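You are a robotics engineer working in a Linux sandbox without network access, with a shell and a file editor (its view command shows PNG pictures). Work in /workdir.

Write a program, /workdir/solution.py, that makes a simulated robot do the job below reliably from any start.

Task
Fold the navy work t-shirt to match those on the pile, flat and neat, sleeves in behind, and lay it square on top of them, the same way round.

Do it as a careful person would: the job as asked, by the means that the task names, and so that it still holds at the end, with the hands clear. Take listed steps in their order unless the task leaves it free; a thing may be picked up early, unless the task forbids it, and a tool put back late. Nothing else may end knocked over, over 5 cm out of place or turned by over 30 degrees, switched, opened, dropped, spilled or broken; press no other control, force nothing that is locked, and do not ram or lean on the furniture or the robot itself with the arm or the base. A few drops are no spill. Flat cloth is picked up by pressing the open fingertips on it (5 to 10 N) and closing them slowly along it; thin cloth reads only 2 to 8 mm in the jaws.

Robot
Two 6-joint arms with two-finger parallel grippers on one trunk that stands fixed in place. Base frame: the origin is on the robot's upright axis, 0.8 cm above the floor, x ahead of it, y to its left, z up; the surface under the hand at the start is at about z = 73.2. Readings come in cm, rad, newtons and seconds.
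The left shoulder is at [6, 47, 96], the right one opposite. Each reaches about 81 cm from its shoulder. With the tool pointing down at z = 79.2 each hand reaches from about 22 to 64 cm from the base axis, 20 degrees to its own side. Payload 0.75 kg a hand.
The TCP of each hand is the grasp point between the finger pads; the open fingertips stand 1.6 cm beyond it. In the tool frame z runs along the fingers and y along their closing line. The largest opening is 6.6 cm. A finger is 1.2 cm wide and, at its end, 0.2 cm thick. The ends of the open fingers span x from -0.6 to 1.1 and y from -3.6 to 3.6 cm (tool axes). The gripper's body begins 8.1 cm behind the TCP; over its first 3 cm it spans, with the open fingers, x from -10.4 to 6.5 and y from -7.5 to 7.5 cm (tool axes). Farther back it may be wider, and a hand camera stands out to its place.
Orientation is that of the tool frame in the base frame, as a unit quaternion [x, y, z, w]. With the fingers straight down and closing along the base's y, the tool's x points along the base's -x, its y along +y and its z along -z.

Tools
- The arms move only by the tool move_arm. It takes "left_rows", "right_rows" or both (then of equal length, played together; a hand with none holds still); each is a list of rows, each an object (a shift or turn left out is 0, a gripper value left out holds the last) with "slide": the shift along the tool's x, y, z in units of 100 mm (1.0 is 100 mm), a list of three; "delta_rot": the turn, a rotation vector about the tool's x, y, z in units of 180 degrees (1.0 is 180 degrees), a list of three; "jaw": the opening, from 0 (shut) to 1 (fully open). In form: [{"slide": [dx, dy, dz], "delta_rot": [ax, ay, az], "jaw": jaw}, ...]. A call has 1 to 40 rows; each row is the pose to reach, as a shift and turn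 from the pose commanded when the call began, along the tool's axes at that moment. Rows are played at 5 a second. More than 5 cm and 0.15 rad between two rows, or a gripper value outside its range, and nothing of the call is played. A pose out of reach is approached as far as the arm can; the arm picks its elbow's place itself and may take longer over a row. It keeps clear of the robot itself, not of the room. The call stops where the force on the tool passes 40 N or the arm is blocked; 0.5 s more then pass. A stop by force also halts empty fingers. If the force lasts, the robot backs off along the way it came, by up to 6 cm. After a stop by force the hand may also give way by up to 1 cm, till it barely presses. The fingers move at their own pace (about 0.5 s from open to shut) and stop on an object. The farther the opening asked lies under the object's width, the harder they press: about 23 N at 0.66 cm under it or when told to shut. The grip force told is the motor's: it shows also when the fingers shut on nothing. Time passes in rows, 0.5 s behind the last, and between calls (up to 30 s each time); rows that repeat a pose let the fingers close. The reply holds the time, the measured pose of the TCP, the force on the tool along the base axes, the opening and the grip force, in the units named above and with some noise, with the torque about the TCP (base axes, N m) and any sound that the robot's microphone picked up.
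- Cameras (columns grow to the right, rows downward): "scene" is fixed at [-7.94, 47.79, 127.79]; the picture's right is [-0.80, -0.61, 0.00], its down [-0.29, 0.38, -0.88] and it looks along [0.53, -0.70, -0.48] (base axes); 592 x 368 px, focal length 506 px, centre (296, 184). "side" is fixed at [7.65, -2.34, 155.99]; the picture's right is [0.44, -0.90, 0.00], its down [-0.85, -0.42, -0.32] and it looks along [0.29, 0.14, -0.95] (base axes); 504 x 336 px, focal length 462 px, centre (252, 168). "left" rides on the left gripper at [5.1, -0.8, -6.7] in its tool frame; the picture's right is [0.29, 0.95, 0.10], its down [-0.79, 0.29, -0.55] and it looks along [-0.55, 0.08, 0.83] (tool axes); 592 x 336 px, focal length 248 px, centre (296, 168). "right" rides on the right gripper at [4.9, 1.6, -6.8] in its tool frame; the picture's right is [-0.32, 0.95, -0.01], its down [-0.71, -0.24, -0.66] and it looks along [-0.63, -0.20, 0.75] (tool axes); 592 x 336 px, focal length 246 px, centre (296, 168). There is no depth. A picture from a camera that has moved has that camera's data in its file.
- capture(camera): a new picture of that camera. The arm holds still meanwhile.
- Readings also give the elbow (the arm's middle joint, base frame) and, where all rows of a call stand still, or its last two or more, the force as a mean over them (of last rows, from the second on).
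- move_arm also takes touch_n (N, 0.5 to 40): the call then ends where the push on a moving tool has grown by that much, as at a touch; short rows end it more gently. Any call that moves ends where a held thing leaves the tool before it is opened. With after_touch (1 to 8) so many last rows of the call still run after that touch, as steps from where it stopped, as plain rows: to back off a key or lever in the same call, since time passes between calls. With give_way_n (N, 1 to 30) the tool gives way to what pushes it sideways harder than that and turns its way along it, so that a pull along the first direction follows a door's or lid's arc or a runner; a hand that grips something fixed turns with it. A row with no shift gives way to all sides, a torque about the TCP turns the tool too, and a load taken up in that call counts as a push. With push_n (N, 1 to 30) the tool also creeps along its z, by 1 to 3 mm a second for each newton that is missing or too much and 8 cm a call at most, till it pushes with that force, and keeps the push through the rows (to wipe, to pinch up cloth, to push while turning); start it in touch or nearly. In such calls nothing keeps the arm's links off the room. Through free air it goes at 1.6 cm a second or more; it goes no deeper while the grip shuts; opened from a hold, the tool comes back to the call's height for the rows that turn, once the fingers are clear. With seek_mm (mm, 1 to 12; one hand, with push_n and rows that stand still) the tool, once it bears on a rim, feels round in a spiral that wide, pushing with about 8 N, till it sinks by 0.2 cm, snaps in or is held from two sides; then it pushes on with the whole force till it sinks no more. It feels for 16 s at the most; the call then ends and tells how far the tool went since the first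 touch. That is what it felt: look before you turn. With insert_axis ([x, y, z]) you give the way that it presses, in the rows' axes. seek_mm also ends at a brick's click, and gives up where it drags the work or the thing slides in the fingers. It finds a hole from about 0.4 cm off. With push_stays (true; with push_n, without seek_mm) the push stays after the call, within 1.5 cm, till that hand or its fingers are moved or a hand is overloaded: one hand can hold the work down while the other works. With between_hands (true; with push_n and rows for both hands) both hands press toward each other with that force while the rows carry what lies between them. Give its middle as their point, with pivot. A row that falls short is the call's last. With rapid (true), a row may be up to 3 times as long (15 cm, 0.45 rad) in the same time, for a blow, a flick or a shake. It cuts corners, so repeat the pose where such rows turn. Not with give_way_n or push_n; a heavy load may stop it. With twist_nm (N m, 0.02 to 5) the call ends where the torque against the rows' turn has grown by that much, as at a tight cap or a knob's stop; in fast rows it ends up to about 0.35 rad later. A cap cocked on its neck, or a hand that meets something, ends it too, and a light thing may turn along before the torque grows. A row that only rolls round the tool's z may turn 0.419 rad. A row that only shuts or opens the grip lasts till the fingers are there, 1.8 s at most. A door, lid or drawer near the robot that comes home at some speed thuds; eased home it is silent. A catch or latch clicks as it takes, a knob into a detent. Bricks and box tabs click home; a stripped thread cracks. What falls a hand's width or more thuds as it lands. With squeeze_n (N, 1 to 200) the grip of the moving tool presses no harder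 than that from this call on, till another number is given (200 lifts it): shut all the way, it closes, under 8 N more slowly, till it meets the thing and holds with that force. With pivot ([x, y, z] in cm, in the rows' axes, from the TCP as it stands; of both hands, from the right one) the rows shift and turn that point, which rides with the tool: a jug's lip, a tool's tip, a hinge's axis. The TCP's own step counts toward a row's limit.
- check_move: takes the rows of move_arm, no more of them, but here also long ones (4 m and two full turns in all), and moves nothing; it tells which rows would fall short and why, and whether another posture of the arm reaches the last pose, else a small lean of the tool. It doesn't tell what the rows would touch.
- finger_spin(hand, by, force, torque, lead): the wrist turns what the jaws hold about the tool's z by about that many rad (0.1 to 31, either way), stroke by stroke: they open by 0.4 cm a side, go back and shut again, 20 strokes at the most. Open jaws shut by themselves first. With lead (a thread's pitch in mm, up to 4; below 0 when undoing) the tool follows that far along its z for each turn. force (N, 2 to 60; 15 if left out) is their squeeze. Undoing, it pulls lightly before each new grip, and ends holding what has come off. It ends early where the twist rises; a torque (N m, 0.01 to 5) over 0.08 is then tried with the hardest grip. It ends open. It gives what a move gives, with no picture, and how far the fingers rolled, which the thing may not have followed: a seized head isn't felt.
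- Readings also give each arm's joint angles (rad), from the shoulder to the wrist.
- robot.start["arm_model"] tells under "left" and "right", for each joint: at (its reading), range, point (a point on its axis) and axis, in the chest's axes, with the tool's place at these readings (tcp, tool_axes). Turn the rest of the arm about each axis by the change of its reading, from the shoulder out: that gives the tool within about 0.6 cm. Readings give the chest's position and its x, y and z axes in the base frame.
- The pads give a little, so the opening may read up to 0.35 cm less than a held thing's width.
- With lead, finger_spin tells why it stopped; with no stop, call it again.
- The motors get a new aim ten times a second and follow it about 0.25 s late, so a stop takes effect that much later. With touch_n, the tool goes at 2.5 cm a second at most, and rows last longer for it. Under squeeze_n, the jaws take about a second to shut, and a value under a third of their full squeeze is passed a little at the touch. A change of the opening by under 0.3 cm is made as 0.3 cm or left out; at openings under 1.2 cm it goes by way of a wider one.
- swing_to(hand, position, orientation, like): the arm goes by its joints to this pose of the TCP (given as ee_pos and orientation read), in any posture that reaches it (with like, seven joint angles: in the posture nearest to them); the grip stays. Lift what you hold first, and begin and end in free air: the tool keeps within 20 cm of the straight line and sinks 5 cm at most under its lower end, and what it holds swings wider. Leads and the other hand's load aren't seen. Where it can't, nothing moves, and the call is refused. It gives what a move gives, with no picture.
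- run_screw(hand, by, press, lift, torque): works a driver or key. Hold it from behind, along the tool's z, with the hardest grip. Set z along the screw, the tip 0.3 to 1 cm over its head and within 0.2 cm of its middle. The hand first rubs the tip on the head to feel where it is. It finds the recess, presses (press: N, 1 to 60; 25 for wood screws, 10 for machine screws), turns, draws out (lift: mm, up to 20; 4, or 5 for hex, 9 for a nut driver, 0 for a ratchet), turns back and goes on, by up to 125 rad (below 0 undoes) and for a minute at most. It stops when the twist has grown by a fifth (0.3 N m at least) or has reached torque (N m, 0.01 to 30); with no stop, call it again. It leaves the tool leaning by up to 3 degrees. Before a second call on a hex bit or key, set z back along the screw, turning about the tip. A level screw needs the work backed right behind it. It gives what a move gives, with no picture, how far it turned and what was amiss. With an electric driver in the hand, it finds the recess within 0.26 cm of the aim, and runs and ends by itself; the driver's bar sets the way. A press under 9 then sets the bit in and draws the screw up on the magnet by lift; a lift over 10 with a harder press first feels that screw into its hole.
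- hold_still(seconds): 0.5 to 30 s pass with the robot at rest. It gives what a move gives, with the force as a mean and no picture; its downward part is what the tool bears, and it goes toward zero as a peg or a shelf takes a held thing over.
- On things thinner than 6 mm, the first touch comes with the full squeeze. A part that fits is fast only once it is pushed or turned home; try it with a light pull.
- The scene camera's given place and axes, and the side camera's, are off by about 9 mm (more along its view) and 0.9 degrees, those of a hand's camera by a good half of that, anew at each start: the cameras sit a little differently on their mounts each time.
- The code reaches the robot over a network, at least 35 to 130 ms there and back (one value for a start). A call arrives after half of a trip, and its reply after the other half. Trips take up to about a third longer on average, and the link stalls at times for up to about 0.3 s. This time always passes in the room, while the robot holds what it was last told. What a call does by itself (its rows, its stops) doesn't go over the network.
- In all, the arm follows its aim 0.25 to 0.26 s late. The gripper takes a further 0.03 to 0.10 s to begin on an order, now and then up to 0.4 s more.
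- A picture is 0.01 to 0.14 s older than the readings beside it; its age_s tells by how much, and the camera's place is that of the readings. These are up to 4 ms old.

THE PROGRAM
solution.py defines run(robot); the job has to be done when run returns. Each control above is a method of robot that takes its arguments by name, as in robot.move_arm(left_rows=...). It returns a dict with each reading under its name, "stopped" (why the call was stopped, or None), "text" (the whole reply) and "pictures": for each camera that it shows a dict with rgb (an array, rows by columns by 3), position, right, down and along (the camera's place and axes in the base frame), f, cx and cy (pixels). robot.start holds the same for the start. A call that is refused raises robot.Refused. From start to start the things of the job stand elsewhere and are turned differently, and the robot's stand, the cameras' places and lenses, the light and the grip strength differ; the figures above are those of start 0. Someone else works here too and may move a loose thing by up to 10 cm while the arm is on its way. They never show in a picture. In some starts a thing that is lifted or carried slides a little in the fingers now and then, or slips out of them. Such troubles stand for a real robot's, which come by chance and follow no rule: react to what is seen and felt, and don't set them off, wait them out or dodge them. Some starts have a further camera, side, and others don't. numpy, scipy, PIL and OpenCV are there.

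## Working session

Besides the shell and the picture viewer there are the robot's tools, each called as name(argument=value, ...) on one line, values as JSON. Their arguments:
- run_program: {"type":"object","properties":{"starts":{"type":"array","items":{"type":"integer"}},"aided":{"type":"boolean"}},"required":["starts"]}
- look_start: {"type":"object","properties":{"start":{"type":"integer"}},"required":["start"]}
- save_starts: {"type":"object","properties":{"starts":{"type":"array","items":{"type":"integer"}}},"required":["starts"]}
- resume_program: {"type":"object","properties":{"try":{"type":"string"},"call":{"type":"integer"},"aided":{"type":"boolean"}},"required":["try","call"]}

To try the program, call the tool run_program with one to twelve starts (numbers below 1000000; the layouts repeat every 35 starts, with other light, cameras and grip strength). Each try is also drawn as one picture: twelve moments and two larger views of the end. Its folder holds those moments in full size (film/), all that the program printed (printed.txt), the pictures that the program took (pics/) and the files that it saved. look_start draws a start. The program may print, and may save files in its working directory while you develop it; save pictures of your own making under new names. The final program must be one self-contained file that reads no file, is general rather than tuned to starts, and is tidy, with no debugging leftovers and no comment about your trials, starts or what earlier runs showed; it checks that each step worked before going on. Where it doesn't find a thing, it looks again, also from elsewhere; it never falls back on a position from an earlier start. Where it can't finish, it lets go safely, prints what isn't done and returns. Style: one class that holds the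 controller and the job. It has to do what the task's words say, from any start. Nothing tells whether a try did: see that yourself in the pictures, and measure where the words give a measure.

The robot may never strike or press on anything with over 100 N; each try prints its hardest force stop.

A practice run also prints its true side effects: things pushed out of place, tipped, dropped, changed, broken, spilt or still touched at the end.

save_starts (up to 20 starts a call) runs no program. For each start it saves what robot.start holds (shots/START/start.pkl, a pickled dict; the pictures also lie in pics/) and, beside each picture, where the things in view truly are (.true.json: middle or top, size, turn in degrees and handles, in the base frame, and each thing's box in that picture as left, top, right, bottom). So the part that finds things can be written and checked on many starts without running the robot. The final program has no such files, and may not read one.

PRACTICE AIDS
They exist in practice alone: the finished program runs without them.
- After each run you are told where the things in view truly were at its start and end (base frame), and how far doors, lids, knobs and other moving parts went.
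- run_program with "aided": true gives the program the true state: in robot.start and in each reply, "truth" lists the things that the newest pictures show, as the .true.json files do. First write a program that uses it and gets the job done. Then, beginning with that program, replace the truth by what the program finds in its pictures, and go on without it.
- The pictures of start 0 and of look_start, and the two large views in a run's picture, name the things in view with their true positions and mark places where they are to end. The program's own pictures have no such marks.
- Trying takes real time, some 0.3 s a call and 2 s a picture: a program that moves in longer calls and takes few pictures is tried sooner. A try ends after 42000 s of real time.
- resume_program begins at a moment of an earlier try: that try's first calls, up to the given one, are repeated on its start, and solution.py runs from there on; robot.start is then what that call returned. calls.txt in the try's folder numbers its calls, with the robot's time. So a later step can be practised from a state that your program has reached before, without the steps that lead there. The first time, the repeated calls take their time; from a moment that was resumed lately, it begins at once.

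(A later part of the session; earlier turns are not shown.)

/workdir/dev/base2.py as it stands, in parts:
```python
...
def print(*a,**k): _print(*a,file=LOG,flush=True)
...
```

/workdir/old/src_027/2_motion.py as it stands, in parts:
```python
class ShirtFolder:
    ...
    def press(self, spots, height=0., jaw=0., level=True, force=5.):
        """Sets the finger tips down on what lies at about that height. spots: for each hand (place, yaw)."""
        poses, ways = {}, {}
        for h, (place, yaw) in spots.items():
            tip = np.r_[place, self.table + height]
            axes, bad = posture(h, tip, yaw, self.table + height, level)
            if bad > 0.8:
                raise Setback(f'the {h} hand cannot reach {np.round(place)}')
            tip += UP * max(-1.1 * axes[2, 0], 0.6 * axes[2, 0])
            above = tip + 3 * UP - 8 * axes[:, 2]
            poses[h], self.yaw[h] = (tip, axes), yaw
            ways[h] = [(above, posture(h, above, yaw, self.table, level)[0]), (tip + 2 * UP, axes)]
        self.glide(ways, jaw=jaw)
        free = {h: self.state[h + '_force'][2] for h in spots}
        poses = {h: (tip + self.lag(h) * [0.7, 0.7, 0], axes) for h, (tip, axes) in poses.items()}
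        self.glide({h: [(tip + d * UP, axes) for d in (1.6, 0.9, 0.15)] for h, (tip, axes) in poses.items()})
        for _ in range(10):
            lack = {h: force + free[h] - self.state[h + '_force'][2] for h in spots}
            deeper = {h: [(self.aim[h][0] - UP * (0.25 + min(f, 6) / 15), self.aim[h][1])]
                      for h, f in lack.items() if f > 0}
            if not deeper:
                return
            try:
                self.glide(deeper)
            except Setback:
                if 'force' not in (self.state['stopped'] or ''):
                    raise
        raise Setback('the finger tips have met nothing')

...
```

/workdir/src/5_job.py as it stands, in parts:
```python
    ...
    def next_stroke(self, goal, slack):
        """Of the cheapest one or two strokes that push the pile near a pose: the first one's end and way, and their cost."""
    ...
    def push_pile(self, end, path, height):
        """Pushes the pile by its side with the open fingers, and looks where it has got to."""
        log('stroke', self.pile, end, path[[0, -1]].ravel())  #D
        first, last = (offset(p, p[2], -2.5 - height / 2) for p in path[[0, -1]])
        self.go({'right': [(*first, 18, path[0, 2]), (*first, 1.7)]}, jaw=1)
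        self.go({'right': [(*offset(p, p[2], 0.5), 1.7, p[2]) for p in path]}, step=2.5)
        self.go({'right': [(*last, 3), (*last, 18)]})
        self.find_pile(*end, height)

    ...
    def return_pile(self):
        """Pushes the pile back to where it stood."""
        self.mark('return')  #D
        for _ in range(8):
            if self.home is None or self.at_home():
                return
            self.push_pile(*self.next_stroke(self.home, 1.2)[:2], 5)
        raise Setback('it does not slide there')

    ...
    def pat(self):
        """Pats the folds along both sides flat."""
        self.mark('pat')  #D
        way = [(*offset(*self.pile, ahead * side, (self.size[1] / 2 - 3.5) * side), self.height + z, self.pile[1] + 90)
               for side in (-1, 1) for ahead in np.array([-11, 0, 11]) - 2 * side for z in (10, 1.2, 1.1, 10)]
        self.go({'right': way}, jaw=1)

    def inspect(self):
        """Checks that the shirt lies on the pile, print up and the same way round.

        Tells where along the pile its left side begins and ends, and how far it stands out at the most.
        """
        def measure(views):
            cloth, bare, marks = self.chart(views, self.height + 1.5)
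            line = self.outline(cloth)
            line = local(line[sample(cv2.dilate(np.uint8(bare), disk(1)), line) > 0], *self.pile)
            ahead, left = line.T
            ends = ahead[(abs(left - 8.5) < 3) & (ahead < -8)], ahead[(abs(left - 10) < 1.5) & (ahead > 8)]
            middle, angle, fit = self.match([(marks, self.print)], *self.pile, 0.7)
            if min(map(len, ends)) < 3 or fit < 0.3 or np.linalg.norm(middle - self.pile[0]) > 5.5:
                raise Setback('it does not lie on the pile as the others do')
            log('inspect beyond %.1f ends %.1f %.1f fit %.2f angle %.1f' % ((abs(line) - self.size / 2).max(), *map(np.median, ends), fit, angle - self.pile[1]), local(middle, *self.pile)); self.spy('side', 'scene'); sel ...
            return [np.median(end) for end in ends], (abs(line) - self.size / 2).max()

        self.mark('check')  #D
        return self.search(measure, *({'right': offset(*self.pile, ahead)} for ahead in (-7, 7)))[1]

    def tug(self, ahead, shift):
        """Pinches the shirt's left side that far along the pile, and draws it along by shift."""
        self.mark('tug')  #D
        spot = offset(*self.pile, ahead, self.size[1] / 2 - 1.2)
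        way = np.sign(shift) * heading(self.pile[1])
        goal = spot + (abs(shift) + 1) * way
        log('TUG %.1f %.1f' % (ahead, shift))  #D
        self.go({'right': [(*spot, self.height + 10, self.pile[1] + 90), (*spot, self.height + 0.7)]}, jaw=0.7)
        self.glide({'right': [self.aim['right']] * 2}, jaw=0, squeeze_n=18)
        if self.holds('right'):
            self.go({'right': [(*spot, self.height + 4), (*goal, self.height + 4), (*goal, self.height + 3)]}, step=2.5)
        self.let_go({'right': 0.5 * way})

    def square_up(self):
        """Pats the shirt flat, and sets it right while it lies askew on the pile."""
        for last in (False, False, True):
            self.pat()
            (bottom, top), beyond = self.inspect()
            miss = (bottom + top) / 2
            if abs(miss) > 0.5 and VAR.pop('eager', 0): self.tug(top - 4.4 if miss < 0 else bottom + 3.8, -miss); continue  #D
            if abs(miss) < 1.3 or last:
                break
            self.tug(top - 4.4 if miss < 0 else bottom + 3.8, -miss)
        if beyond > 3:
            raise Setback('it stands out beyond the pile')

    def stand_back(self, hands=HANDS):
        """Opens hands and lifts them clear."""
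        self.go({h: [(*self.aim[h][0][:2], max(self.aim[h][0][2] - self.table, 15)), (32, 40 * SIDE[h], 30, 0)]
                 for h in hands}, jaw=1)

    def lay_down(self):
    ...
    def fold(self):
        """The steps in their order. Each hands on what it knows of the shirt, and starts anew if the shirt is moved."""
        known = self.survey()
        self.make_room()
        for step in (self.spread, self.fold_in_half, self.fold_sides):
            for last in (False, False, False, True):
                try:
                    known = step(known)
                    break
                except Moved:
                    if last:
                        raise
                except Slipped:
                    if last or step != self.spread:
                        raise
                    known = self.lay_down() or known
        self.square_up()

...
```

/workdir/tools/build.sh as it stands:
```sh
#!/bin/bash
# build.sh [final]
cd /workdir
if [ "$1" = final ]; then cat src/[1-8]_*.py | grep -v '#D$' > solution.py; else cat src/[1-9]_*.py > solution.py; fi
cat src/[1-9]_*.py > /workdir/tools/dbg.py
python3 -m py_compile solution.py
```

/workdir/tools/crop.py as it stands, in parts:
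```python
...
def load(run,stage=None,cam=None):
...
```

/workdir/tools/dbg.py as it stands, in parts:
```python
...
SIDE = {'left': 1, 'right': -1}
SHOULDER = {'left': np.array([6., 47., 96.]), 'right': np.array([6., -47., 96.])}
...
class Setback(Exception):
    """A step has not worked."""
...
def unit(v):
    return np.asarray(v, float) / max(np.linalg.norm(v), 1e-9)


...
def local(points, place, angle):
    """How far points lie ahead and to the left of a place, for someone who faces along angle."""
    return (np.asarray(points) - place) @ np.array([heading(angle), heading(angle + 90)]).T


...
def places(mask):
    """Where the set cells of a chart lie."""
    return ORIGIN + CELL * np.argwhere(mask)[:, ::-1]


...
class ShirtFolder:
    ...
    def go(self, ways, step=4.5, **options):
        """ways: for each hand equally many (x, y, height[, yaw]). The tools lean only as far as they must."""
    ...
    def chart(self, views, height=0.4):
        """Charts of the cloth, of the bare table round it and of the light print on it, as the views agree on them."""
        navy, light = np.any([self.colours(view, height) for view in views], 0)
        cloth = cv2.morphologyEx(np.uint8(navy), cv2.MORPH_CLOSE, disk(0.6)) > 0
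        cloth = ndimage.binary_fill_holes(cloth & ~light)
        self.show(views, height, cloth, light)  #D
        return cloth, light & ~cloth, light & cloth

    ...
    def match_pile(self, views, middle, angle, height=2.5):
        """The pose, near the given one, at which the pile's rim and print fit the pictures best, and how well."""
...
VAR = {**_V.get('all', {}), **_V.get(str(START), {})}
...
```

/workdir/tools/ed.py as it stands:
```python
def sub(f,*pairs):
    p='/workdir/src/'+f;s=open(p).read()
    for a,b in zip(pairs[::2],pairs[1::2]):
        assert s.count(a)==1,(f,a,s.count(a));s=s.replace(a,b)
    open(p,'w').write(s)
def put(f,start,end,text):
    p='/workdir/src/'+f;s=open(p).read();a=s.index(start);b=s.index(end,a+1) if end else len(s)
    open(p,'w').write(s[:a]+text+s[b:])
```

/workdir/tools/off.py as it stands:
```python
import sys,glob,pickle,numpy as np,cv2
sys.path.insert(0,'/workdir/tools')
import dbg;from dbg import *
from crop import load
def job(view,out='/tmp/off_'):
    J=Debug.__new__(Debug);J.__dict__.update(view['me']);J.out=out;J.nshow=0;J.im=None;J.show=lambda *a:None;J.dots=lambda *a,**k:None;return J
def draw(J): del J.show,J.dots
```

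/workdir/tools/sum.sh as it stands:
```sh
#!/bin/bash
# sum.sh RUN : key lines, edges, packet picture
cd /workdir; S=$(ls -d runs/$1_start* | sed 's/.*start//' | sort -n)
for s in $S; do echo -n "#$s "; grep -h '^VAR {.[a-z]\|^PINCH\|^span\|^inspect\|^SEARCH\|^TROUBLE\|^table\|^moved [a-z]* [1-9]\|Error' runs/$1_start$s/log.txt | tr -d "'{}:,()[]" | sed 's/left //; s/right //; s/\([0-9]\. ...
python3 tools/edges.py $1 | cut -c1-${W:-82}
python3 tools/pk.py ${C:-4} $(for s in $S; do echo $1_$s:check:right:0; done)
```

View /workdir/view/a.png

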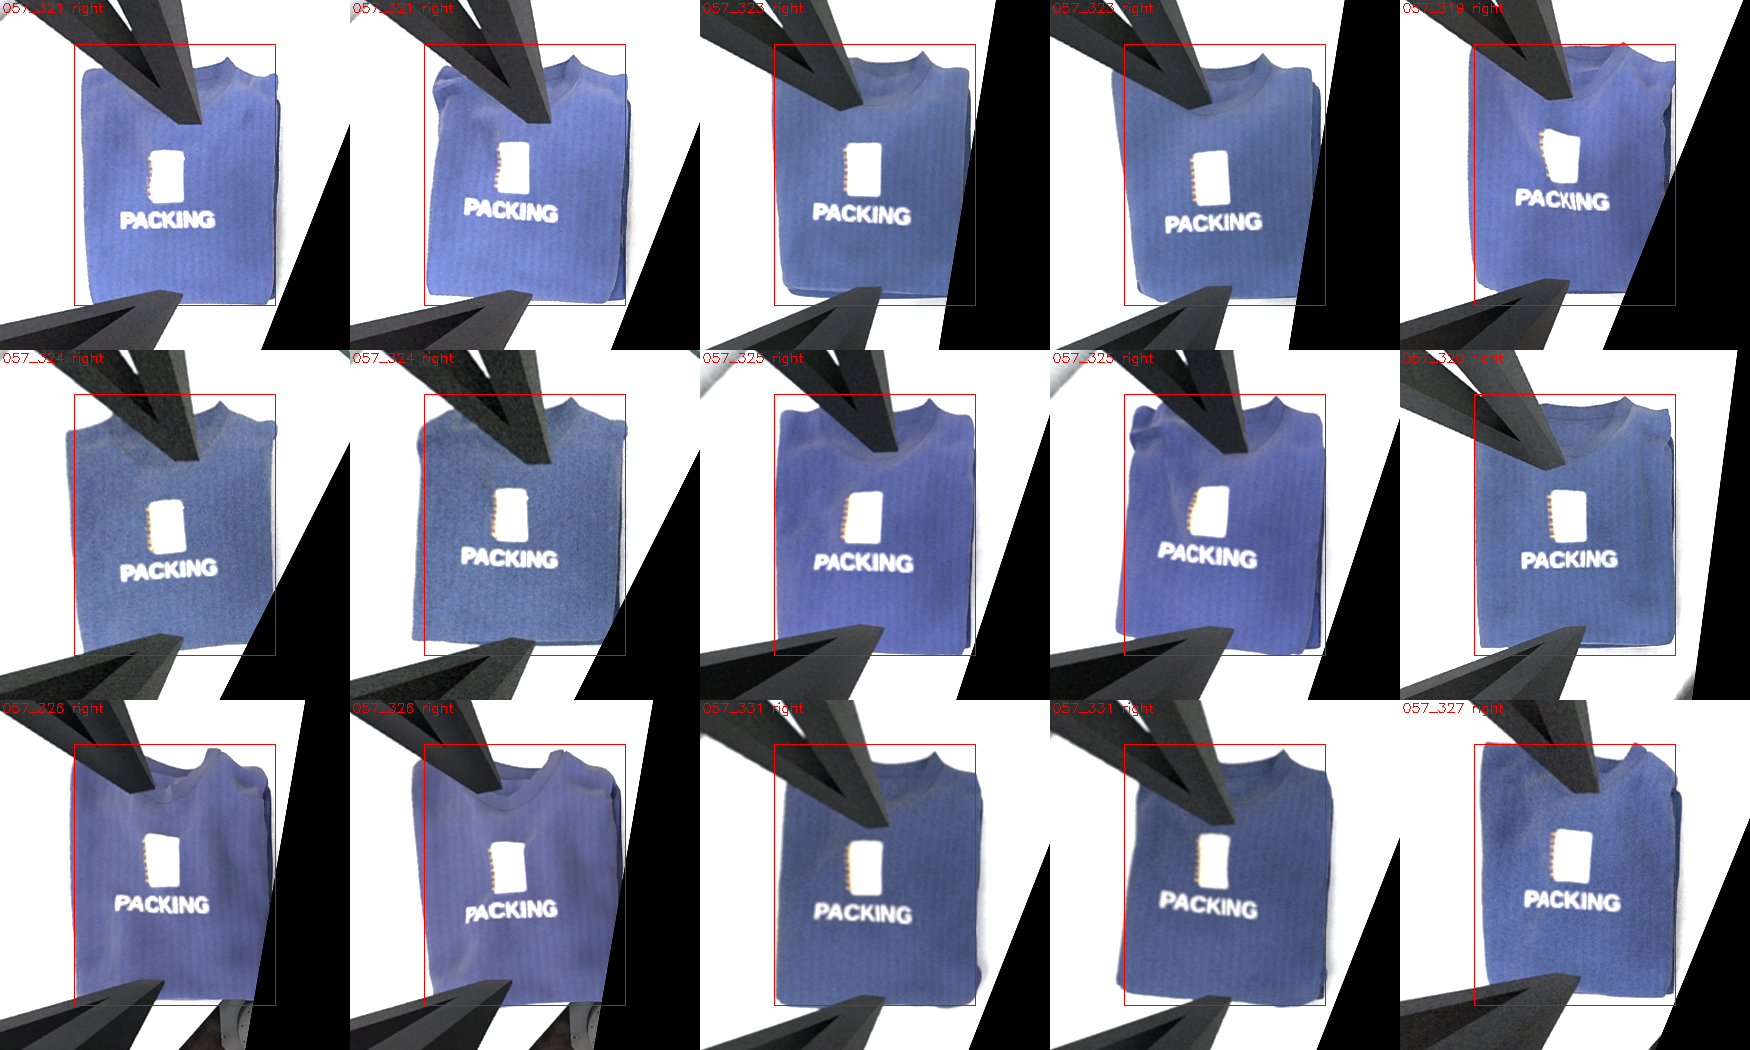

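```bash
cd /workdir && for s in 324 321 323; do grep -A4 '^TUG' runs/057_start$s/log.txt | cut -d'|' -f2 | cut -c1-80; done; for s in 319 320 321 322 323 324 325 326 327 328 330 331; do echo -n "#$s "; sed -n '/=== return/,$p' runs/057_start$s/log.txt | python3 -c "
import sys,re,numpy as np
L=sys.stdin.read().split('\n');n=lambda s:np.array([float(x) for x in re.findall(r'-?\d+\.?\d*',s)])
for a,b in zip(L,L[1:]):
    if a.startswith('pile ['): p,t=n(a),n(b);print('%5.1f %5.1f %5.1f (%.2f) |'%(*(p[:2]-t[:2]),p[2]-t[3],p[3]),end='')
print()"; done
```

```text
TUG 10.8 2.1
 r [ 65.9 -20.6 5.1] e=[ 0.1 -0.4 0.8] ln=18 F=[-12 -7 14] w=4.6/0
 r [ 65.6 -19.3 4.9] e=[-0.2 1. 0.7] ln=18 F=[-8 -2 11] w=0.0/17
 r [ 65.7 -20.7 9.4] e=[-0.5 -0.2 -2.8] ln=22 F=[ 7 4 -1] w=3.0/0
=== pat t=215.6 real=2836 #144
--
TUG 11.2 1.8
 r [ 66.1 -20.6 5.1] e=[ 0.1 -0.2 0.8] ln=18 F=[-10 -6 16] w=4.51/0
 r [ 65.8 -19.2 4.9] e=[-0.2 1.3 0.7] ln=18 F=[-8 -2 13] w=0.23/19
 r [ 67.2 -22. 5.3] e=[-0.9 0.5 -1.2] ln=22 F=[-8 -2 2] w=0.23/19
 r [ 67.6 -22.9 11.1] e=[-0.8 -0. -3.4] ln=26 F=[ 0 0 -2] w=2.94/0
TUG 12.7 0.5
 r [ 67.4 -23.8 4.9] e=[-0.2 0.2 0.7] ln=18 F=[-10 -3 13] w=4.65/0
 r [ 67.5 -23.1 4.6] e=[-0.1 0.9 0.4] ln=18 F=[1 2 8] w=0.52/17
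 r [ 67.8 -24.7 5.4] e=[-0.7 0.4 -1.1] ln=20 F=[-5 -2 2] w=0.49/17
 r [ 68.1 -25.5 11.1] e=[-0.8 0. -3.4] ln=24 F=[ 0 0 -2] w=2.99/0
TUG -12.5 -1.0
 r [47.5 -4.7 4.4] e=[ 0.2 -0.1 0.1] ln=2 F=[1 2 6] w=4.58/0
 r [48.1 -5.4 4.2] e=[ 0.9 -0.8 -0.1] ln=2 F=[ 2 -2 9] w=0.35/19
 r [46. -3.8 5.4] e=[-0. -0.9 -1.2] ln=2 F=[-6 -8 0] w=0.35/18
 r [45.6 -3. 12. ] e=[-0.1 -0.5 -2.6] ln=8 F=[ 4 4 -1] w=2.94/0
#319   1.1   0.3   1.3 (0.90) |  3.8   0.1  -1.7 (0.83) |
#320   0.1  -0.2   2.2 (0.87) |  0.0  -0.1   1.2 (0.88) |
#321   0.6  -0.7  -2.4 (0.73) | -0.5   0.1  -2.4 (1.06) |  0.8  -0.3  -1.8 (0.90) | -1.2   0.2  -1.2 (1.05) | -1.4  -0.0  -2.3 (0.51) | -1.2   0.1  -1.8 (1.05) |
#322   2.1  -1.6  -0.9 (0.85) |  2.8  -0.5   1.6 (1.00) |  2.1  -0.7   0.4 (0.94) |
#323   0.6   0.5   4.1 (1.11) |  0.4   0.7   0.7 (1.07) |
#324   2.1   0.3  -2.8 (0.95) |  1.3   1.0   1.0 (1.13) |
#325   2.2  -0.9  -3.0 (0.71) |  0.7   0.2  -5.1 (0.95) |  2.1  -0.0  -3.4 (0.98) |  0.1   0.4  -3.7 (0.87) |  0.1   0.4  -2.7 (0.76) |  0.3   0.4  -3.3 (1.16) |
#326   1.0   1.3   5.5 (0.82) |  2.4   1.4   1.5 (0.83) | -0.3   0.8   1.3 (0.73) |  1.8   1.0   2.1 (0.98) |
#327   2.5  -1.6  -0.4 (1.02) |  2.5  -1.0   0.1 (1.13) |  1.7  -0.2  -0.4 (0.89) | -0.5  -1.0   0.8 (0.44) |  1.7   0.1  -0.1 (1.09) |
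#328   1.6   0.2  -1.0 (0.99) |  0.9   0.2   0.0 (1.13) |
#330   0.4   0.8   1.2 (0.99) |  0.1   0.2  -0.3 (1.17) |  0.0   0.4   1.0 (1.17) |
#331  -0.4  -0.1  -5.4 (0.59) |  1.3  -1.5  -7.4 (0.84) |  1.4  -0.5  -4.0 (0.93) | -0.5  -0.4  -2.7 (0.68) |  1.5  -0.1  -2.7 (1.06) |
```

```bash
cd /workdir && cat > tools/ret.py <<'EOF'
# ret.py RUNS: pile pose errors on the way back, old print vs the packet's own print
import sys,glob,re
sys.path.insert(0,'/workdir/tools')
from off import *
R=[]
for r in sys.argv[1:]:
  for d in sorted(glob.glob(f'/workdir/runs/{r}_start*'),key=lambda d:int(d.split('start')[1])):
    n=d.split('/')[-1];V=load(n,'check',['right'])[-2:]
    if not V: continue
    J=job(V[0]);h=J.height+1.5;own=local(places(J.chart(V,h)[2])[::12],*J.pile);old=J.print
    for v in load(n,'return',['right']):
        p=v['things']['fold'];c=np.array(p['centre'][:2]);a=p['yaw']+90;o=[]
        for pr,hh in((old,5),(own,h)):
            J.print=pr;m,b,f=J.match_pile([v],c+(1,1),a+3,hh);o+=[*local(m,c,a),b-a,f]
        if o[3]>0.8 or o[7]>0.8:R.append(o)
    print(n[-3:],'h %.1f'%h,' '.join('%5.1f'%x for x in R[-1]))
for n,x in(('mean',np.mean(R,0)),('std',np.std(R,0)),('max',np.abs(R).max(0)),('min',np.min(R,0))):print('%9s'%n,' '.join('%5.2f'%v for v in x))
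EOF
python3 tools/ret.py 057
```

```text
319 h 5.0   3.7  -0.3  -1.2   0.8   1.3  -0.4  -0.6   1.2
320 h 4.9   0.1  -0.1   1.1   0.9  -0.1  -0.3   1.1   1.1
321 h 5.0   0.3   0.3  -2.8   0.8  -1.4   0.2  -1.4   1.0
322 h 5.3   2.1  -0.7   0.2   0.9   0.2  -1.0  -0.1   1.3
323 h 5.1   0.6   0.9   0.2   1.1   0.6   0.4   2.3   1.2
324 h 5.0   1.6   0.7   0.8   1.1  -0.1   0.1  -1.8   1.3
325 h 5.2   0.0   0.4  -3.1   0.8   0.0   0.2  -3.1   0.9
326 h 4.9   1.9   1.0   1.4   0.7   0.3   0.7   0.4   0.9
327 h 4.9   1.6  -0.6  -0.8   0.9  -0.9  -0.8  -0.5   0.9
328 h 5.2   0.8   0.2   0.4   1.1   0.4  -0.2   0.8   1.4
330 h 5.1   0.0   0.2   0.1   1.2  -0.2  -0.1   0.4   1.4
331 h 5.0   1.3  -0.2  -1.4   0.8  -1.2  -0.6  -0.5   1.0
     mean  1.10  0.23 -1.18  0.90 -0.22 -0.25 -0.33  1.17
      std  1.21  0.72  2.91  0.15  0.66  0.56  1.71  0.17
      max  3.68  2.18 13.60  1.18  1.55  1.15  3.70  1.46
      min -1.38 -0.85 -13.60  0.58 -1.55 -1.15 -3.70  0.89
```

```bash
cd /workdir && cat > /tmp/e.py <<'EOF'
import sys; sys.path.insert(0,'/workdir/tools')
from ed import *
sub('5_job.py','''            if abs(miss) > 0.5 and VAR.pop('eager', 0): self.tug(top - 4.4 if miss < 0 else bottom + 3.8, -miss); continue  #D
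            if abs(miss) < 1.3 or last:
''','''            if abs(miss) < 1.5 or last:
''',
'''        for last in (False, False, True):
            self.pat()''','''        for last in (False, False, False, True):
            self.pat()''',
'(abs(shift) + 1) * way','(abs(shift) + 0.5) * way',
'''            return [np.median(end) for end in ends], (abs(line) - self.size / 2).max()
''','''            spots = local(places(marks)[::12], *self.pile)
            self.print = spots[np.all(abs(spots) < self.size / 2, 1)]
            return [np.median(end) for end in ends], (abs(line) - self.size / 2).max()
''',
'''        """Checks that the shirt lies on the pile, print up and the same way round.
''','''        """Checks that the shirt lies on the pile, print up and the same way round, and takes its print for the pile's.
''',
'''        self.go({'right': [(*first, 18, path[0, 2]), (*first, 1.7)]}, jaw=1)
''','''        if np.linalg.norm(first - SHOULDER['right'][:2]) > 70:
            raise Setback('the side of the pile is out of reach')
        self.go({'right': [(*first, 18, path[0, 2]), (*first, 1.7)]}, jaw=1)
''',
'self.next_stroke(self.home, 1.2)[:2], 5)','self.next_stroke(self.home, 1.2)[:2], self.height + 1.5)',
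'''        self.go({h: [(*self.aim[h][0][:2], max(self.aim[h][0][2] - self.table, 15)), (32, 40 * SIDE[h], 30, 0)]
                 for h in hands}, jaw=1)
''','''        ways = {}
        for h in hands:
            tip, rest = self.aim[h][0], np.array([32, 40 * SIDE[h]])
            ways[h] = [(*tip[:2] + 3 * unit(rest - tip[:2]), max(tip[2] - self.table, 15)), (*rest, 30, 0)]
        self.go(ways, jaw=1)
''')
EOF
python3 /tmp/e.py && echo '{}' > src/var.json && tools/build.sh
for s in 321 325 331; do echo "#$s"; grep -m1 '^pile (' runs/057_start$s/log.txt | cut -c1-60; sed -n '/=== return/,$p' runs/057_start$s/log.txt | grep '^stroke' | sed 's/np.float64//g; s/array//g; s/\([0-9]\.[0-9]\)[0-9]*/\1/g' | tr -d '()[],' | tr -s ' '; done
```

```text
#321
pile (array([ 47.61, -41.25]), np.float64(11.888676643371582
stroke 49.8 -23.1 -47.2 52.7 -28.1 -26.5 34.9 -13.0 -47.2 35.2 -24.0 -26.5
stroke 55.2 -27.5 -31.3 53.4 -30.3 -16.2 52.4 -9.8 -121.3 46.1 -14.1 -106.2
stroke 55.1 -32.4 -12.8 48.8 -42.4 10.0 59.5 -19.5 -102.8 47.8 -28.8 -79.9
stroke 47.8 -44.0 7.7 47.6 -41.2 11.8 52.9 -57.0 97.7 53.6 -53.8 101.8
#325
pile (array([ 42.61, -44.51]), np.float64(-3.136360168457031
stroke 48.2 -22.1 -46.8 51.4 -29.3 -31.5 37.7 -7.2 -46.8 37.4 -17.7 -31.5
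stroke 54.4 -27.8 -36.0 50.5 -32.2 -14.6 56.7 -12.3 -126.0 46.9 -16.9 -104.6
stroke 52.1 -34.7 -14.3 43.8 -45.7 -4.9 60.3 -22.5 -104.3 49.8 -32.3 -94.9
stroke 41.5 -47.0 -9.7 42.6 -44.5 -3.1 42.7 -61.2 80.2 45.4 -58.5 86.8
#331
pile (array([ 39.71, -35.26]), np.float64(4.085630416870117)
stroke 46.3 -20.7 -49.0 49.0 -23.9 -30.4 27.4 -13.4 -49.0 28.8 -23.0 -30.4
stroke 52.6 -25.1 -37.3 40.1 -38.2 -4.2 61.0 -14.0 -127.3 41.1 -24.2 -94.2 
stroke 38.8 -40.1 -9.0 39.7 -35.2 4.0 42.9 -54.9 81. 46.9 -48.7 94.0
```

```bash
cd /workdir && ls runs/057_start320 runs/057_start320/film | tr '\n' ' '; ls runs/057_start320/pics | grep png | tr '\n' ' '; f=$(ls runs/057_start320/pics/*right*.json | head -2 | tail -1); echo; cat $f | tr -d ' \n' | cut -c1-700; echo; head -4 runs/057_start320/calls.txt | cut -c1-300; cat tools/crop.py | head -20
```

```text
runs/057_start320: c01_survey.png c02_survey.png c03_survey.png c04_spread.png c05_spread.png c06_half.png c07_half.png c08_sides.png c09_sides.png c10_fetch.png c11_fetch.png c12_fetch.png c13_sides.png c14_sides.png c15_check.png c16_return.png c17_return.png calls.txt film film.png log.txt pics printed.txt solution.py v  runs/057_start320/film: 00_0s.png 01_16s.png 02_34s.png 03_50s.png 04_71s.png 05_88s.png 06_106s.png 07_131s.png 08_159s.png 09_178s.png 10_214s.png 11_235s.png 000_left.png 000_right.png 000_scene.png 000_side.png 002_left.png 004_right.png 005_scene.png 006_side.png 008_left.png 010_left.png 012_left.png 015_left.png 017_left.png 019_left.png 021_right.png 024_right.png 026_right.png 028_right.png 030_right.png 033_right.png 053_left.png 054_right.png 056_left.png 057_right.png 059_left.png 060_right.png 076_left.png 077_right.png 079_left.png 080_right.png 081_side.png 083_left.png 084_right.png 092_left.png 095_scene.png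 100_left.png 101_right.png 102_side.png 105_right.png 115_right.png 121_right.png 125_left.png 126_right.png 127_side.png 130_right.png 145_side.png 146_scene.png 149_side.png 150_scene.png 151_left.png 152_right.png 159_right.png 161_right.png 162_side.png 163_scene.png 170_right.png 176_right.png 178_side.png 179_scene.png 
{"position":[24.96,-43.7,121.08],"right":[0.234,0.9714,-0.0401],"down":[0.8325,-0.179,0.5244],"along":[0.5022,-0.1561,-0.8506],"f":259.7,"cx":296.0,"cy":168.0,"age_s":0.02}

1 1.7 s swing_to
2 1.9 s capture
3 3.5 s swing_to
4 3.6 s capture
# crop.py x0 x1 y0 y1 z res cols  RUN:STAGE:CAM[:index] ...   top view of single calibrated views -> view/a.png
import sys,glob,pickle,cv2,numpy as np
sys.path.insert(0,'/workdir/tools')
from scipy.spatial.transform import Rotation
def load(run,stage=None,cam=None):
    out=[];pics={}
    for f in sorted(glob.glob(f'/workdir/runs/{run}/pics/*.png')):
        if not f.split('/')[-1].startswith('000'):pics.setdefault(f[:-4].split('_')[-1],[]).append(f)
    cnt={}
    for f in sorted(glob.glob(f'/workdir/runs/{run}/v/*.pkl')):
        d=pickle.load(open(f,'rb'));v=d['view'];c=v['cam'];i=cnt.get(c,0);cnt[c]=i+1
        if (stage in(None,v['stage'])) and (cam is None or c in cam):
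            v['file']=pics[c][i];v['rgb']=cv2.imread(pics[c][i])[...,::-1].copy();v['me']=m=d['me'];out.append(v)
            if 'fold' not in v['things'] and m['pile'] and m['height']: v['things']['fold']=dict(centre=[*m['pile'][0],m['table']+3.0],yaw=m['pile'][1]-90)
    return out
def top(v,x0,x1,y0,y1,z,res):
    me=v['me'];ch=v['levers']@me['errors'];ax=Rotation.from_rotvec(ch[:3]).apply([v['right'],v['down'],v['along']])
    K=np.array([[v['f'],0,v['cx']],[0,v['f'],v['cy']],[0,0,1]])
    P=np.c_[[0,-1/res,0],[-1/res,0,0],np.r_[x1,y1,me['table']+z]-v['position']-ch[3:]]
    im=cv2.warpPerspective(v['rgb'],K@ax@P,(int((y1-y0)*res),int((x1-x0)*res)),flags=cv2.INTER_CUBIC|cv2.WARP_INVERSE_MAP)
```

run_program(starts=[332,333,335,336,337,338,339,341,343,346,347,349], aided=true)

```text
start 332: the program ran to its end; ended at 222 s after 153 calls; force stops 0; side effects: none; picture: runs/058_start332/film.png
truly, at the start (base frame, cm): navy work t-shirt middle [47.4, 21.2, 75.6], its own corners (two of the hem, then the upper outer ends) [[34.6, 6.3, 74.0], [32.1, 35.9, 74.3], [54.0, 44.6, 74.3], [50.1, 2.3, 76.3]], the middle of its top edge [60.5, 25.1, 74.7], 32% lying open; folded work t-shirt middle [53.8, -30.8, 76.8], turned -87.0 degrees; folded work t-shirt middle [54.5, -32.0, 74.8], turned -90.0 degrees
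truly, at the end (base frame, cm): navy work t-shirt middle [52.3, -29.8, 78.9], its own corners (two of the hem, then the upper outer ends) [[62.4, -27.2, 78.4], [64.1, -33.1, 78.5], [59.7, -28.7, 80.2], [59.5, -34.6, 77.9]], the middle of its top edge [71.2, -29.4, 77.9], 30% lying open; folded work t-shirt middle [54.3, -29.2, 76.8], turned -90.0 degrees; folded work t-shirt middle [55.1, -30.9, 74.8], turned -92.0 degrees

start 333: the program ran to its end; ended at 251 s after 163 calls; force stops 0; side effects: none; picture: runs/058_start333/film.png
truly, at the start (base frame, cm): navy work t-shirt middle [40.7, 5.9, 75.1], its own corners (two of the hem, then the upper outer ends) [[26.6, -7.8, 73.5], [26.7, 21.9, 73.8], [49.3, 28.6, 73.8], [41.7, -13.1, 75.8]], the middle of its top edge [54.1, 8.6, 74.2], 32% lying open
truly, at the end (base frame, cm): navy work t-shirt middle [48.3, -47.2, 78.5], its own corners (two of the hem, then the upper outer ends) [[60.0, -46.8, 77.8], [60.7, -52.6, 77.8], [57.1, -44.6, 78.9], [54.4, -50.8, 77.9]], the middle of its top edge [67.1, -48.1, 75.9], 29% lying open; folded work t-shirt middle [46.8, -47.2, 76.3], turned -91.0 degrees; folded work t-shirt middle [47.8, -47.4, 74.2], turned -93.0 degrees; punch comb middle [54.5, 66.2, 76.9], turned -93.0 degrees

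start 335: the program ran to its end; ended at 226 s after 153 calls; force stops 0; side effects: none; picture: runs/058_start335/film.png
truly, at the start (base frame, cm): navy work t-shirt middle [48.2, 4.4, 75.6], its own corners (two of the hem, then the upper outer ends) [[35.4, -10.5, 74.0], [32.9, 19.0, 74.3], [54.8, 27.7, 74.3], [50.9, -14.5, 76.3]], the middle of its top edge [61.3, 8.2, 74.7], 32% lying open; folded work t-shirt middle [55.5, -36.8, 76.8], turned -105.0 degrees; folded work t-shirt middle [55.5, -36.9, 74.7], turned -108.0 degrees
truly, at the end (base frame, cm): navy work t-shirt middle [56.5, -36.6, 78.9], its own corners (two of the hem, then the upper outer ends) [[69.2, -37.3, 78.6], [64.6, -41.8, 79.1], [62.2, -38.9, 80.1], [63.7, -44.2, 77.8]], the middle of its top edge [74.1, -43.6, 76.7], 30% lying open; folded work t-shirt middle [56.4, -36.0, 76.8], turned -107.0 degrees; folded work t-shirt middle [56.9, -36.2, 74.7], turned -108.0 degrees

start 336: the program ran to its end; ended at 236 s after 152 calls; force stops 0; side effects: none; picture: runs/058_start336/film.png
truly, at the start (base frame, cm): navy work t-shirt middle [36.2, -8.9, 75.1], its own corners (two of the hem, then the upper outer ends) [[23.5, -23.9, 73.6], [20.9, 5.7, 73.9], [42.7, 14.4, 73.9], [39.0, -27.8, 75.9]], the middle of its top edge [49.3, -5.0, 74.3], 32% lying open; folded work t-shirt middle [50.0, -52.7, 76.4], turned -96.0 degrees; folded work t-shirt middle [50.4, -54.1, 74.3], turned -99.0 degrees
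truly, at the end (base frame, cm): navy work t-shirt middle [49.6, -55.3, 78.5], its own corners (two of the hem, then the upper outer ends) [[63.8, -53.7, 77.5], [61.6, -60.6, 77.5], [57.2, -52.5, 79.0], [56.6, -63.1, 77.6]], the middle of its top edge [67.6, -56.7, 77.1], 28% lying open; folded work t-shirt middle [48.8, -54.6, 76.4], turned -97.0 degrees; folded work t-shirt middle [50.0, -56.1, 74.3], turned -97.0 degrees

start 337: the program ran to its end; ended at 250 s after 159 calls; force stops 0; side effects: none; picture: runs/058_start337/film.png
truly, at the start (base frame, cm): navy work t-shirt middle [41.8, 15.9, 76.5], its own corners (two of the hem, then the upper outer ends) [[32.9, -1.6, 75.0], [23.5, 26.5, 75.2], [42.7, 40.2, 75.2], [48.9, -1.8, 77.2]], the middle of its top edge [53.7, 22.8, 75.6], 32% lying open; folded work t-shirt middle [47.2, -30.8, 77.7], turned -94.0 degrees; folded work t-shirt middle [47.6, -32.0, 75.7], turned -96.0 degrees
truly, at the end (base frame, cm): navy work t-shirt middle [47.4, -29.7, 79.8], its own corners (two of the hem, then the upper outer ends) [[61.0, -28.9, 78.9], [58.8, -34.5, 78.8], [55.5, -28.3, 79.6], [54.6, -33.9, 78.8]], the middle of its top edge [65.8, -30.9, 78.6], 29% lying open; folded work t-shirt middle [46.9, -29.8, 77.7], turned -93.0 degrees; folded work t-shirt middle [48.1, -31.5, 75.7], turned -94.0 degrees

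start 338: the program ran to its end; ended at 222 s after 149 calls; force stops 0; side effects: none; picture: runs/058_start338/film.png
truly, at the start (base frame, cm): navy work t-shirt middle [44.5, -7.0, 76.5], its own corners (two of the hem, then the upper outer ends) [[29.7, -19.9, 74.9], [31.4, 9.7, 75.2], [54.3, 15.2, 75.2], [44.5, -26.0, 77.2]], the middle of its top edge [58.1, -5.0, 75.6], 32% lying open; folded work t-shirt middle [46.6, -46.5, 77.7], turned -108.0 degrees
truly, at the end (base frame, cm): navy work t-shirt middle [45.6, -48.0, 79.8], its own corners (two of the hem, then the upper outer ends) [[60.4, -48.1, 78.8], [55.1, -55.3, 79.7], [52.0, -47.8, 80.2], [51.8, -55.0, 78.7]], the middle of its top edge [62.4, -55.2, 78.8], 29% lying open; folded work t-shirt middle [45.7, -47.5, 77.7], turned -110.0 degrees; folded work t-shirt middle [46.5, -48.3, 75.6], turned -112.0 degrees

start 339: the program ran to its end; ended at 309 s after 194 calls; force stops 0; side effects: none; picture: runs/058_start339/film.png
truly, at the start (base frame, cm): navy work t-shirt middle [49.0, 5.7, 76.1], its own corners (two of the hem, then the upper outer ends) [[32.1, -4.3, 74.6], [39.3, 24.5, 74.8], [62.8, 25.7, 74.8], [45.5, -13.0, 76.8]], the middle of its top edge [62.7, 5.1, 75.2], 32% lying open
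truly, at the end (base frame, cm): navy work t-shirt middle [48.6, -47.9, 79.5], its own corners (two of the hem, then the upper outer ends) [[61.9, -50.3, 78.7], [64.0, -57.1, 78.5], [56.4, -43.9, 80.0], [52.9, -54.0, 78.4]], the middle of its top edge [65.8, -50.0, 78.7], 27% lying open; folded work t-shirt middle [47.7, -48.2, 77.3], turned -101.0 degrees; folded work t-shirt middle [48.7, -49.5, 75.3], turned -102.0 degrees

start 341: the program ran to its end; ended at 227 s after 151 calls; force stops 0; side effects: none; picture: runs/058_start341/film.png
truly, at the start (base frame, cm): navy work t-shirt middle [38.3, 3.0, 75.6], its own corners (two of the hem, then the upper outer ends) [[27.3, -13.3, 74.0], [21.4, 15.8, 74.3], [42.1, 27.0, 74.3], [43.2, -15.4, 76.3]], the middle of its top edge [50.9, 8.4, 74.7], 32% lying open; folded work t-shirt middle [41.8, -41.3, 76.8], turned -89.0 degrees; folded work t-shirt middle [42.4, -42.1, 74.8], turned -92.0 degrees
truly, at the end (base frame, cm): navy work t-shirt middle [40.1, -43.0, 78.9], its own corners (two of the hem, then the upper outer ends) [[48.7, -40.9, 78.2], [52.3, -50.7, 78.9], [49.7, -40.1, 79.4], [45.3, -46.9, 77.9]], the middle of its top edge [59.2, -43.7, 77.9], 29% lying open; folded work t-shirt middle [41.1, -43.2, 76.8], turned -91.0 degrees; folded work t-shirt middle [41.6, -44.1, 74.8], turned -94.0 degrees; punch comb middle [44.8, 62.8, 77.4], turned -90.0 degrees; punch comb middle [44.8, 67.6, 77.5], turned -90.0 degrees; punch comb middle [44.8, 72.4, 77.5], turned -90.0 degrees

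start 343: the program ran to its end; ended at 242 s after 164 calls; force stops 0; side effects: none; picture: runs/058_start343/film.png
truly, at the start (base frame, cm): navy work t-shirt middle [36.9, -2.1, 76.7], its own corners (two of the hem, then the upper outer ends) [[23.7, -16.6, 75.1], [21.9, 13.0, 75.4], [44.1, 21.1, 75.4], [39.1, -21.0, 77.4]], the middle of its top edge [50.1, 1.5, 75.8], 31% lying open; folded work t-shirt middle [43.0, -41.8, 77.9], turned -70.0 degrees; folded work t-shirt middle [43.4, -42.9, 75.9], turned -73.0 degrees
truly, at the end (base frame, cm): navy work t-shirt middle [41.5, -40.8, 80.1], its own corners (two of the hem, then the upper outer ends) [[53.7, -35.1, 79.1], [57.2, -39.7, 79.0], [46.1, -34.9, 80.2], [47.9, -44.1, 79.2]], the middle of its top edge [57.9, -33.9, 79.1], 27% lying open; folded work t-shirt middle [42.2, -40.3, 77.9], turned -69.0 degrees; folded work t-shirt middle [42.4, -41.4, 75.9], turned -72.0 degrees

start 346: the program ran to its end; ended at 241 s after 159 calls; force stops 0; side effects: none; picture: runs/058_start346/film.png
truly, at the start (base frame, cm): navy work t-shirt middle [40.6, 7.6, 75.7], its own corners (two of the hem, then the upper outer ends) [[30.4, -9.2, 74.1], [23.1, 19.5, 74.4], [43.2, 31.8, 74.4], [46.4, -10.5, 76.4]], the middle of its top edge [52.9, 13.6, 74.8], 32% lying open
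truly, at the end (base frame, cm): navy work t-shirt middle [46.8, -40.0, 79.1], its own corners (two of the hem, then the upper outer ends) [[58.2, -38.1, 78.0], [61.9, -46.9, 78.0], [55.9, -40.1, 78.2], [50.0, -44.6, 78.0]], the middle of its top edge [64.7, -40.4, 78.0], 28% lying open; folded work t-shirt middle [47.7, -39.5, 76.9], turned -91.0 degrees; folded work t-shirt middle [48.7, -40.6, 74.8], turned -94.0 degrees

start 347: the program ran to its end; ended at 230 s after 155 calls; force stops 0; side effects: none; picture: runs/058_start347/film.png
truly, at the start (base frame, cm): navy work t-shirt middle [40.2, -5.1, 75.9], its own corners (two of the hem, then the upper outer ends) [[26.6, -19.3, 74.3], [25.7, 10.3, 74.6], [48.1, 17.8, 74.6], [41.9, -24.1, 76.6]], the middle of its top edge [53.5, -2.0, 75.0], 32% lying open; folded work t-shirt middle [56.4, -49.3, 77.1], turned -75.0 degrees
truly, at the end (base frame, cm): navy work t-shirt middle [54.9, -51.3, 79.3], its own corners (two of the hem, then the upper outer ends) [[65.7, -45.9, 78.2], [68.8, -51.9, 78.2], [62.4, -49.1, 79.7], [61.6, -55.2, 78.4]], the middle of its top edge [72.5, -47.0, 78.2], 28% lying open; punch comb middle [49.0, 60.4, 77.7], turned -88.0 degrees; folded work t-shirt middle [56.8, -50.6, 77.1], turned -77.0 degrees; punch comb middle [48.9, 65.2, 77.8], turned -88.0 degrees; folded work t-shirt middle [57.2, -51.0, 75.1], turned -79.0 degrees; punch comb middle [48.7, 70.0, 77.8], turned -88.0 degrees

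start 349: the program ran to its end; ended at 246 s after 160 calls; force stops 0; side effects: none; picture: runs/058_start349/film.png
truly, at the start (base frame, cm): navy work t-shirt middle [43.3, 19.7, 75.9], its own corners (two of the hem, then the upper outer ends) [[28.3, 7.0, 74.3], [30.5, 36.6, 74.6], [53.5, 41.7, 74.6], [43.0, 0.7, 76.6]], the middle of its top edge [56.9, 21.5, 75.0], 31% lying open; folded work t-shirt middle [54.8, -33.8, 77.1], turned -89.0 degrees; folded work t-shirt middle [55.4, -34.7, 75.0], turned -92.0 degrees
truly, at the end (base frame, cm): navy work t-shirt middle [53.1, -33.3, 79.3], its own corners (two of the hem, then the upper outer ends) [[63.9, -33.1, 78.2], [65.9, -39.2, 79.4], [63.5, -33.9, 79.3], [57.6, -40.2, 78.2]], the middle of its top edge [70.9, -31.7, 78.2], 28% lying open; folded work t-shirt middle [54.9, -32.4, 77.1], turned -93.0 degrees; folded work t-shirt middle [55.9, -33.8, 75.0], turned -93.0 degrees
```

```bash
cd /workdir && cp -r src old/src_058; sed -i 's/:check:right:0/:check:right:-2/; s/\\|^span/\\|^TUG\\|^span/' tools/sum.sh; W=110 tools/sum.sh 058; python3 tools/tru.py 058
```

```text
#332 edge 23.85;spr 0 0.24/33 0.36/32;hal 0 0.32/33 0.36/32;len 29.69 axis 17.42;sid 0 0.64/26;sid 0 0.52/32;bey 1.3;
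#333 edge 19.42;spr 0 0.22/33 0.17/33;hal 0 0.28/33 0.36/33;len 28.87 axis 12.79;sid 0 0.64/19;sid 0 0.22/32;bey 2.6;TUG -12.4 -1.6;bey 2.3;
#335 edge 24.66;spr 0 0.2/19 0.17/31;hal 0 0.34/31 0.36/30;len 30.39 axis 18.34;sid 0 0.62/17;sid 0 0.33/29;bey 1.0;
#336 edge 16.75;spr 0 0.32/19 0.17/29;hal 0 0.32/30 0.32/29;len 27.40 axis 18.77;sid 0 0.56/30;sid 0 0.35/29;bey 1.5;
#337 edge 21.  ;spr 0 0.19/30 0.22/30;hal 0 0.35/31 0.35/31;len 28.17 axis 15.91;sid 0 0.61/21;sid 0 0.32/31;bey 1.1;
#338 edge 24.61;spr 0 0.18/31 0.22/15;hal 0 0.36/31 0.34/31;len 28.15 axis 14.25;sid 0 0.55/31;sid 0 0.4/32;bey 1.4;
#339 edge 22.93;spr 0 0.19/33 0.19/15;spr 0 0.26/33 0.0/0;spr 1 0.41/32;hal 0 0.29/33 0.34/33;len 26.36 axis 14.62;sid 0 0.48/33;sid 0 0.24/33;bey 3.3;TUG -12.1 -1.8;bey 1.4;
#341 edge 17.66;spr 0 0.23/33 0.23/33;hal 0 0.33/33 0.36/33;len 27.71 axis 21.54;sid 0 0.76/18;sid 0 0.36/33;bey 1.2;
#343 edge 17.37;spr 0 0.22/32 0.2/18;hal 0 0.36/33 0.38/32;len 26.30 axis 17.63;sid 0 0.63/15;sid 0 0.32/33;bey 0.4;
#346 edge 18.52;spr 0 0.2/33 0.25/33;hal 0 0.31/33 0.34/32;len 25.87 axis 21.72;sid 0 0.62/23;sid 0 0.42/33;bey 0.6;
#347 edge 18.67;spr 0 0.17/26 0.2/26;hal 0 0.36/25 0.33/26;len 27.14 axis 16.05;sid 0 0.59/22;sid 0 0.49/25;bey 1.1;
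#349 edge 23.27;spr 0 0.2/32 0.2/33;hal 0 0.34/33 0.31/33;len 27.33 axis 17.28;sid 0 0.51/33;sid 0 0.37/33;bey 1.4;
      left(col mid fold)  right(col mid fold) bottom(l r) tips(l r) print x y a | believed pile - true
 332  13.4  13.3  13.1 -14.8 -14.6 -15.1 -19.8 -19.1  18.0  16.9   0.1   0.3  -4.8  -1.0  -1.1  -0.1 
 333  15.8  14.9  13.8 -13.9 -13.3 -13.3 -16.6 -17.3  19.9  19.6  -1.9   0.3   6.2  -0.3   0.1   0.4 
 335  14.2  14.4  14.9 -13.6 -13.6 -13.7 -16.6 -17.9  19.0  18.1   2.8   0.6  -6.0  -0.1  -0.2   0.0 
 336  13.4  13.2  12.4 -14.1 -14.0 -14.2 -17.2 -16.9  18.9  18.4   1.2   1.1  -2.8  -0.5  -0.5   3.9 
 337  15.0  14.9  14.5 -13.5   nan   nan -17.0 -17.2  19.3  18.5   2.6   2.1  -3.9  -0.1   0.8  -0.1 
 338  13.6  13.7  13.4 -14.8 -15.0 -14.9 -16.6 -17.1  18.7  18.2   1.0   1.1  -4.4  -0.3  -0.7   2.1 
 339  14.2  13.6  12.3 -14.6 -14.4 -14.0 -16.6 -17.2  18.2  18.8  -2.3  -0.1   8.8  -0.4  -0.7   1.3 
 341  14.7  15.3  15.1 -14.1 -13.7 -13.2 -18.4 -17.1  19.3  19.3   2.1   1.6  -2.9   0.5   0.1  -1.5 
 343  13.0  13.3  12.9 -14.4 -14.3 -14.1 -17.6 -17.7  17.9  17.2   0.3   3.9  -1.1  -0.3  -0.8  -0.6 
 346  12.3  13.4  14.0 -14.8 -14.1   nan -17.0 -17.0  17.9  17.1   0.2   0.0  -4.1  -0.2  -0.7  -2.4 
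 347  14.4  14.7  14.8 -13.9 -13.6 -13.8 -17.3 -17.3  17.7  16.7   0.4   2.0  -6.9  -0.3   0.1  -0.9 
 349  13.8  13.4  12.9 -13.6 -14.4 -14.6 -19.7 -16.9  16.7  17.0   0.1   1.5   5.3  -0.4  -0.4   1.8 
mean  14.0  13.6  13.6 -14.1 -14.1 -14.0 -17.1 -17.2  18.5  18.2   0.3   1.1  -3.4  -0.3  -0.4  -0.1
 std   0.9   0.7   1.0   0.5   0.5   0.6   1.1   0.6   0.8   1.0   1.5   1.1   5.0   0.3   0.5   1.6
 332  16.4  13.0 -19.0  11.6 -17.0 -15.9  14.3 -14.8  16.9  -0.2  -2.0  -0.6   4.5   8.1   2.0   9.8  -3.9
 333  17.5  13.9 -16.0  11.4 -16.0 -12.7  16.7 -14.5  20.3  -0.5   1.5   0.0   4.8  13.2   0.6  14.0  -5.2
 335  19.2  13.5 -14.5  13.8 -17.8 -12.9  15.1 -14.8  19.1  -2.1   0.3  -0.5   4.9  12.6   2.5   9.5  -3.1
 336  17.6  14.1 -14.9  11.6 -15.6 -13.5  16.5 -14.0  18.9   0.2   0.9  -0.6   4.4  14.8   2.7  13.4  -4.4
 337  18.3  14.4 -15.6  13.1 -16.4 -12.5  16.2 -14.0  18.9  -0.1   0.5   0.1   4.7  14.0   1.6  12.1  -4.1
 338  17.4  13.7 -15.9  12.8 -15.9 -14.0  15.3 -15.3  18.3  -1.5   0.1  -0.5   4.9  14.0   4.5  11.5  -4.1
 339  17.1  12.6 -16.2  10.8 -15.1 -12.1  17.5 -11.7  18.1   1.7   0.8   0.5   5.1  14.3   0.6  17.7  -5.6
 341  15.6  12.7 -18.4  12.1 -16.5 -13.3  16.3 -15.0  18.1  -0.2  -1.0   0.2   4.4   7.6   2.4  11.3  -7.3
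 343  16.1  13.5 -17.1  12.4 -16.6 -12.7  13.4 -14.4  17.0   0.3  -0.8  -0.2   4.3  12.6   0.7  14.2  -4.8
 346  16.1  12.4 -16.5  14.0 -16.0 -12.8  13.7 -15.7  17.0  -0.6  -0.9  -0.5   4.9  10.5   1.6  14.3  -7.2
 347  14.7  13.9 -16.5  11.8 -16.7 -14.0  13.9 -13.6  16.1  -0.0  -2.0  -0.3   5.6   9.7   2.6  11.4  -4.0
 349  14.3  13.9 -19.3  10.8 -16.2 -14.5  15.4 -12.7  15.9   1.5  -1.8  -1.0   4.9   9.0  -0.2  11.3  -6.2
      topL        botL        botR        topR        neck        centre      top   hemR        hemL
 med  16.8  13.6 -16.3  11.9 -16.3 -13.1  15.3 -14.4  18.1  -0.1  -0.4  -0.4   4.8  12.6   1.8  11.8  -4.6
 std   1.4   0.6   1.5   1.0   0.7   1.0   1.2   1.1   1.3   1.0   1.2   0.4   0.3   2.5   1.2   2.2   1.3
```

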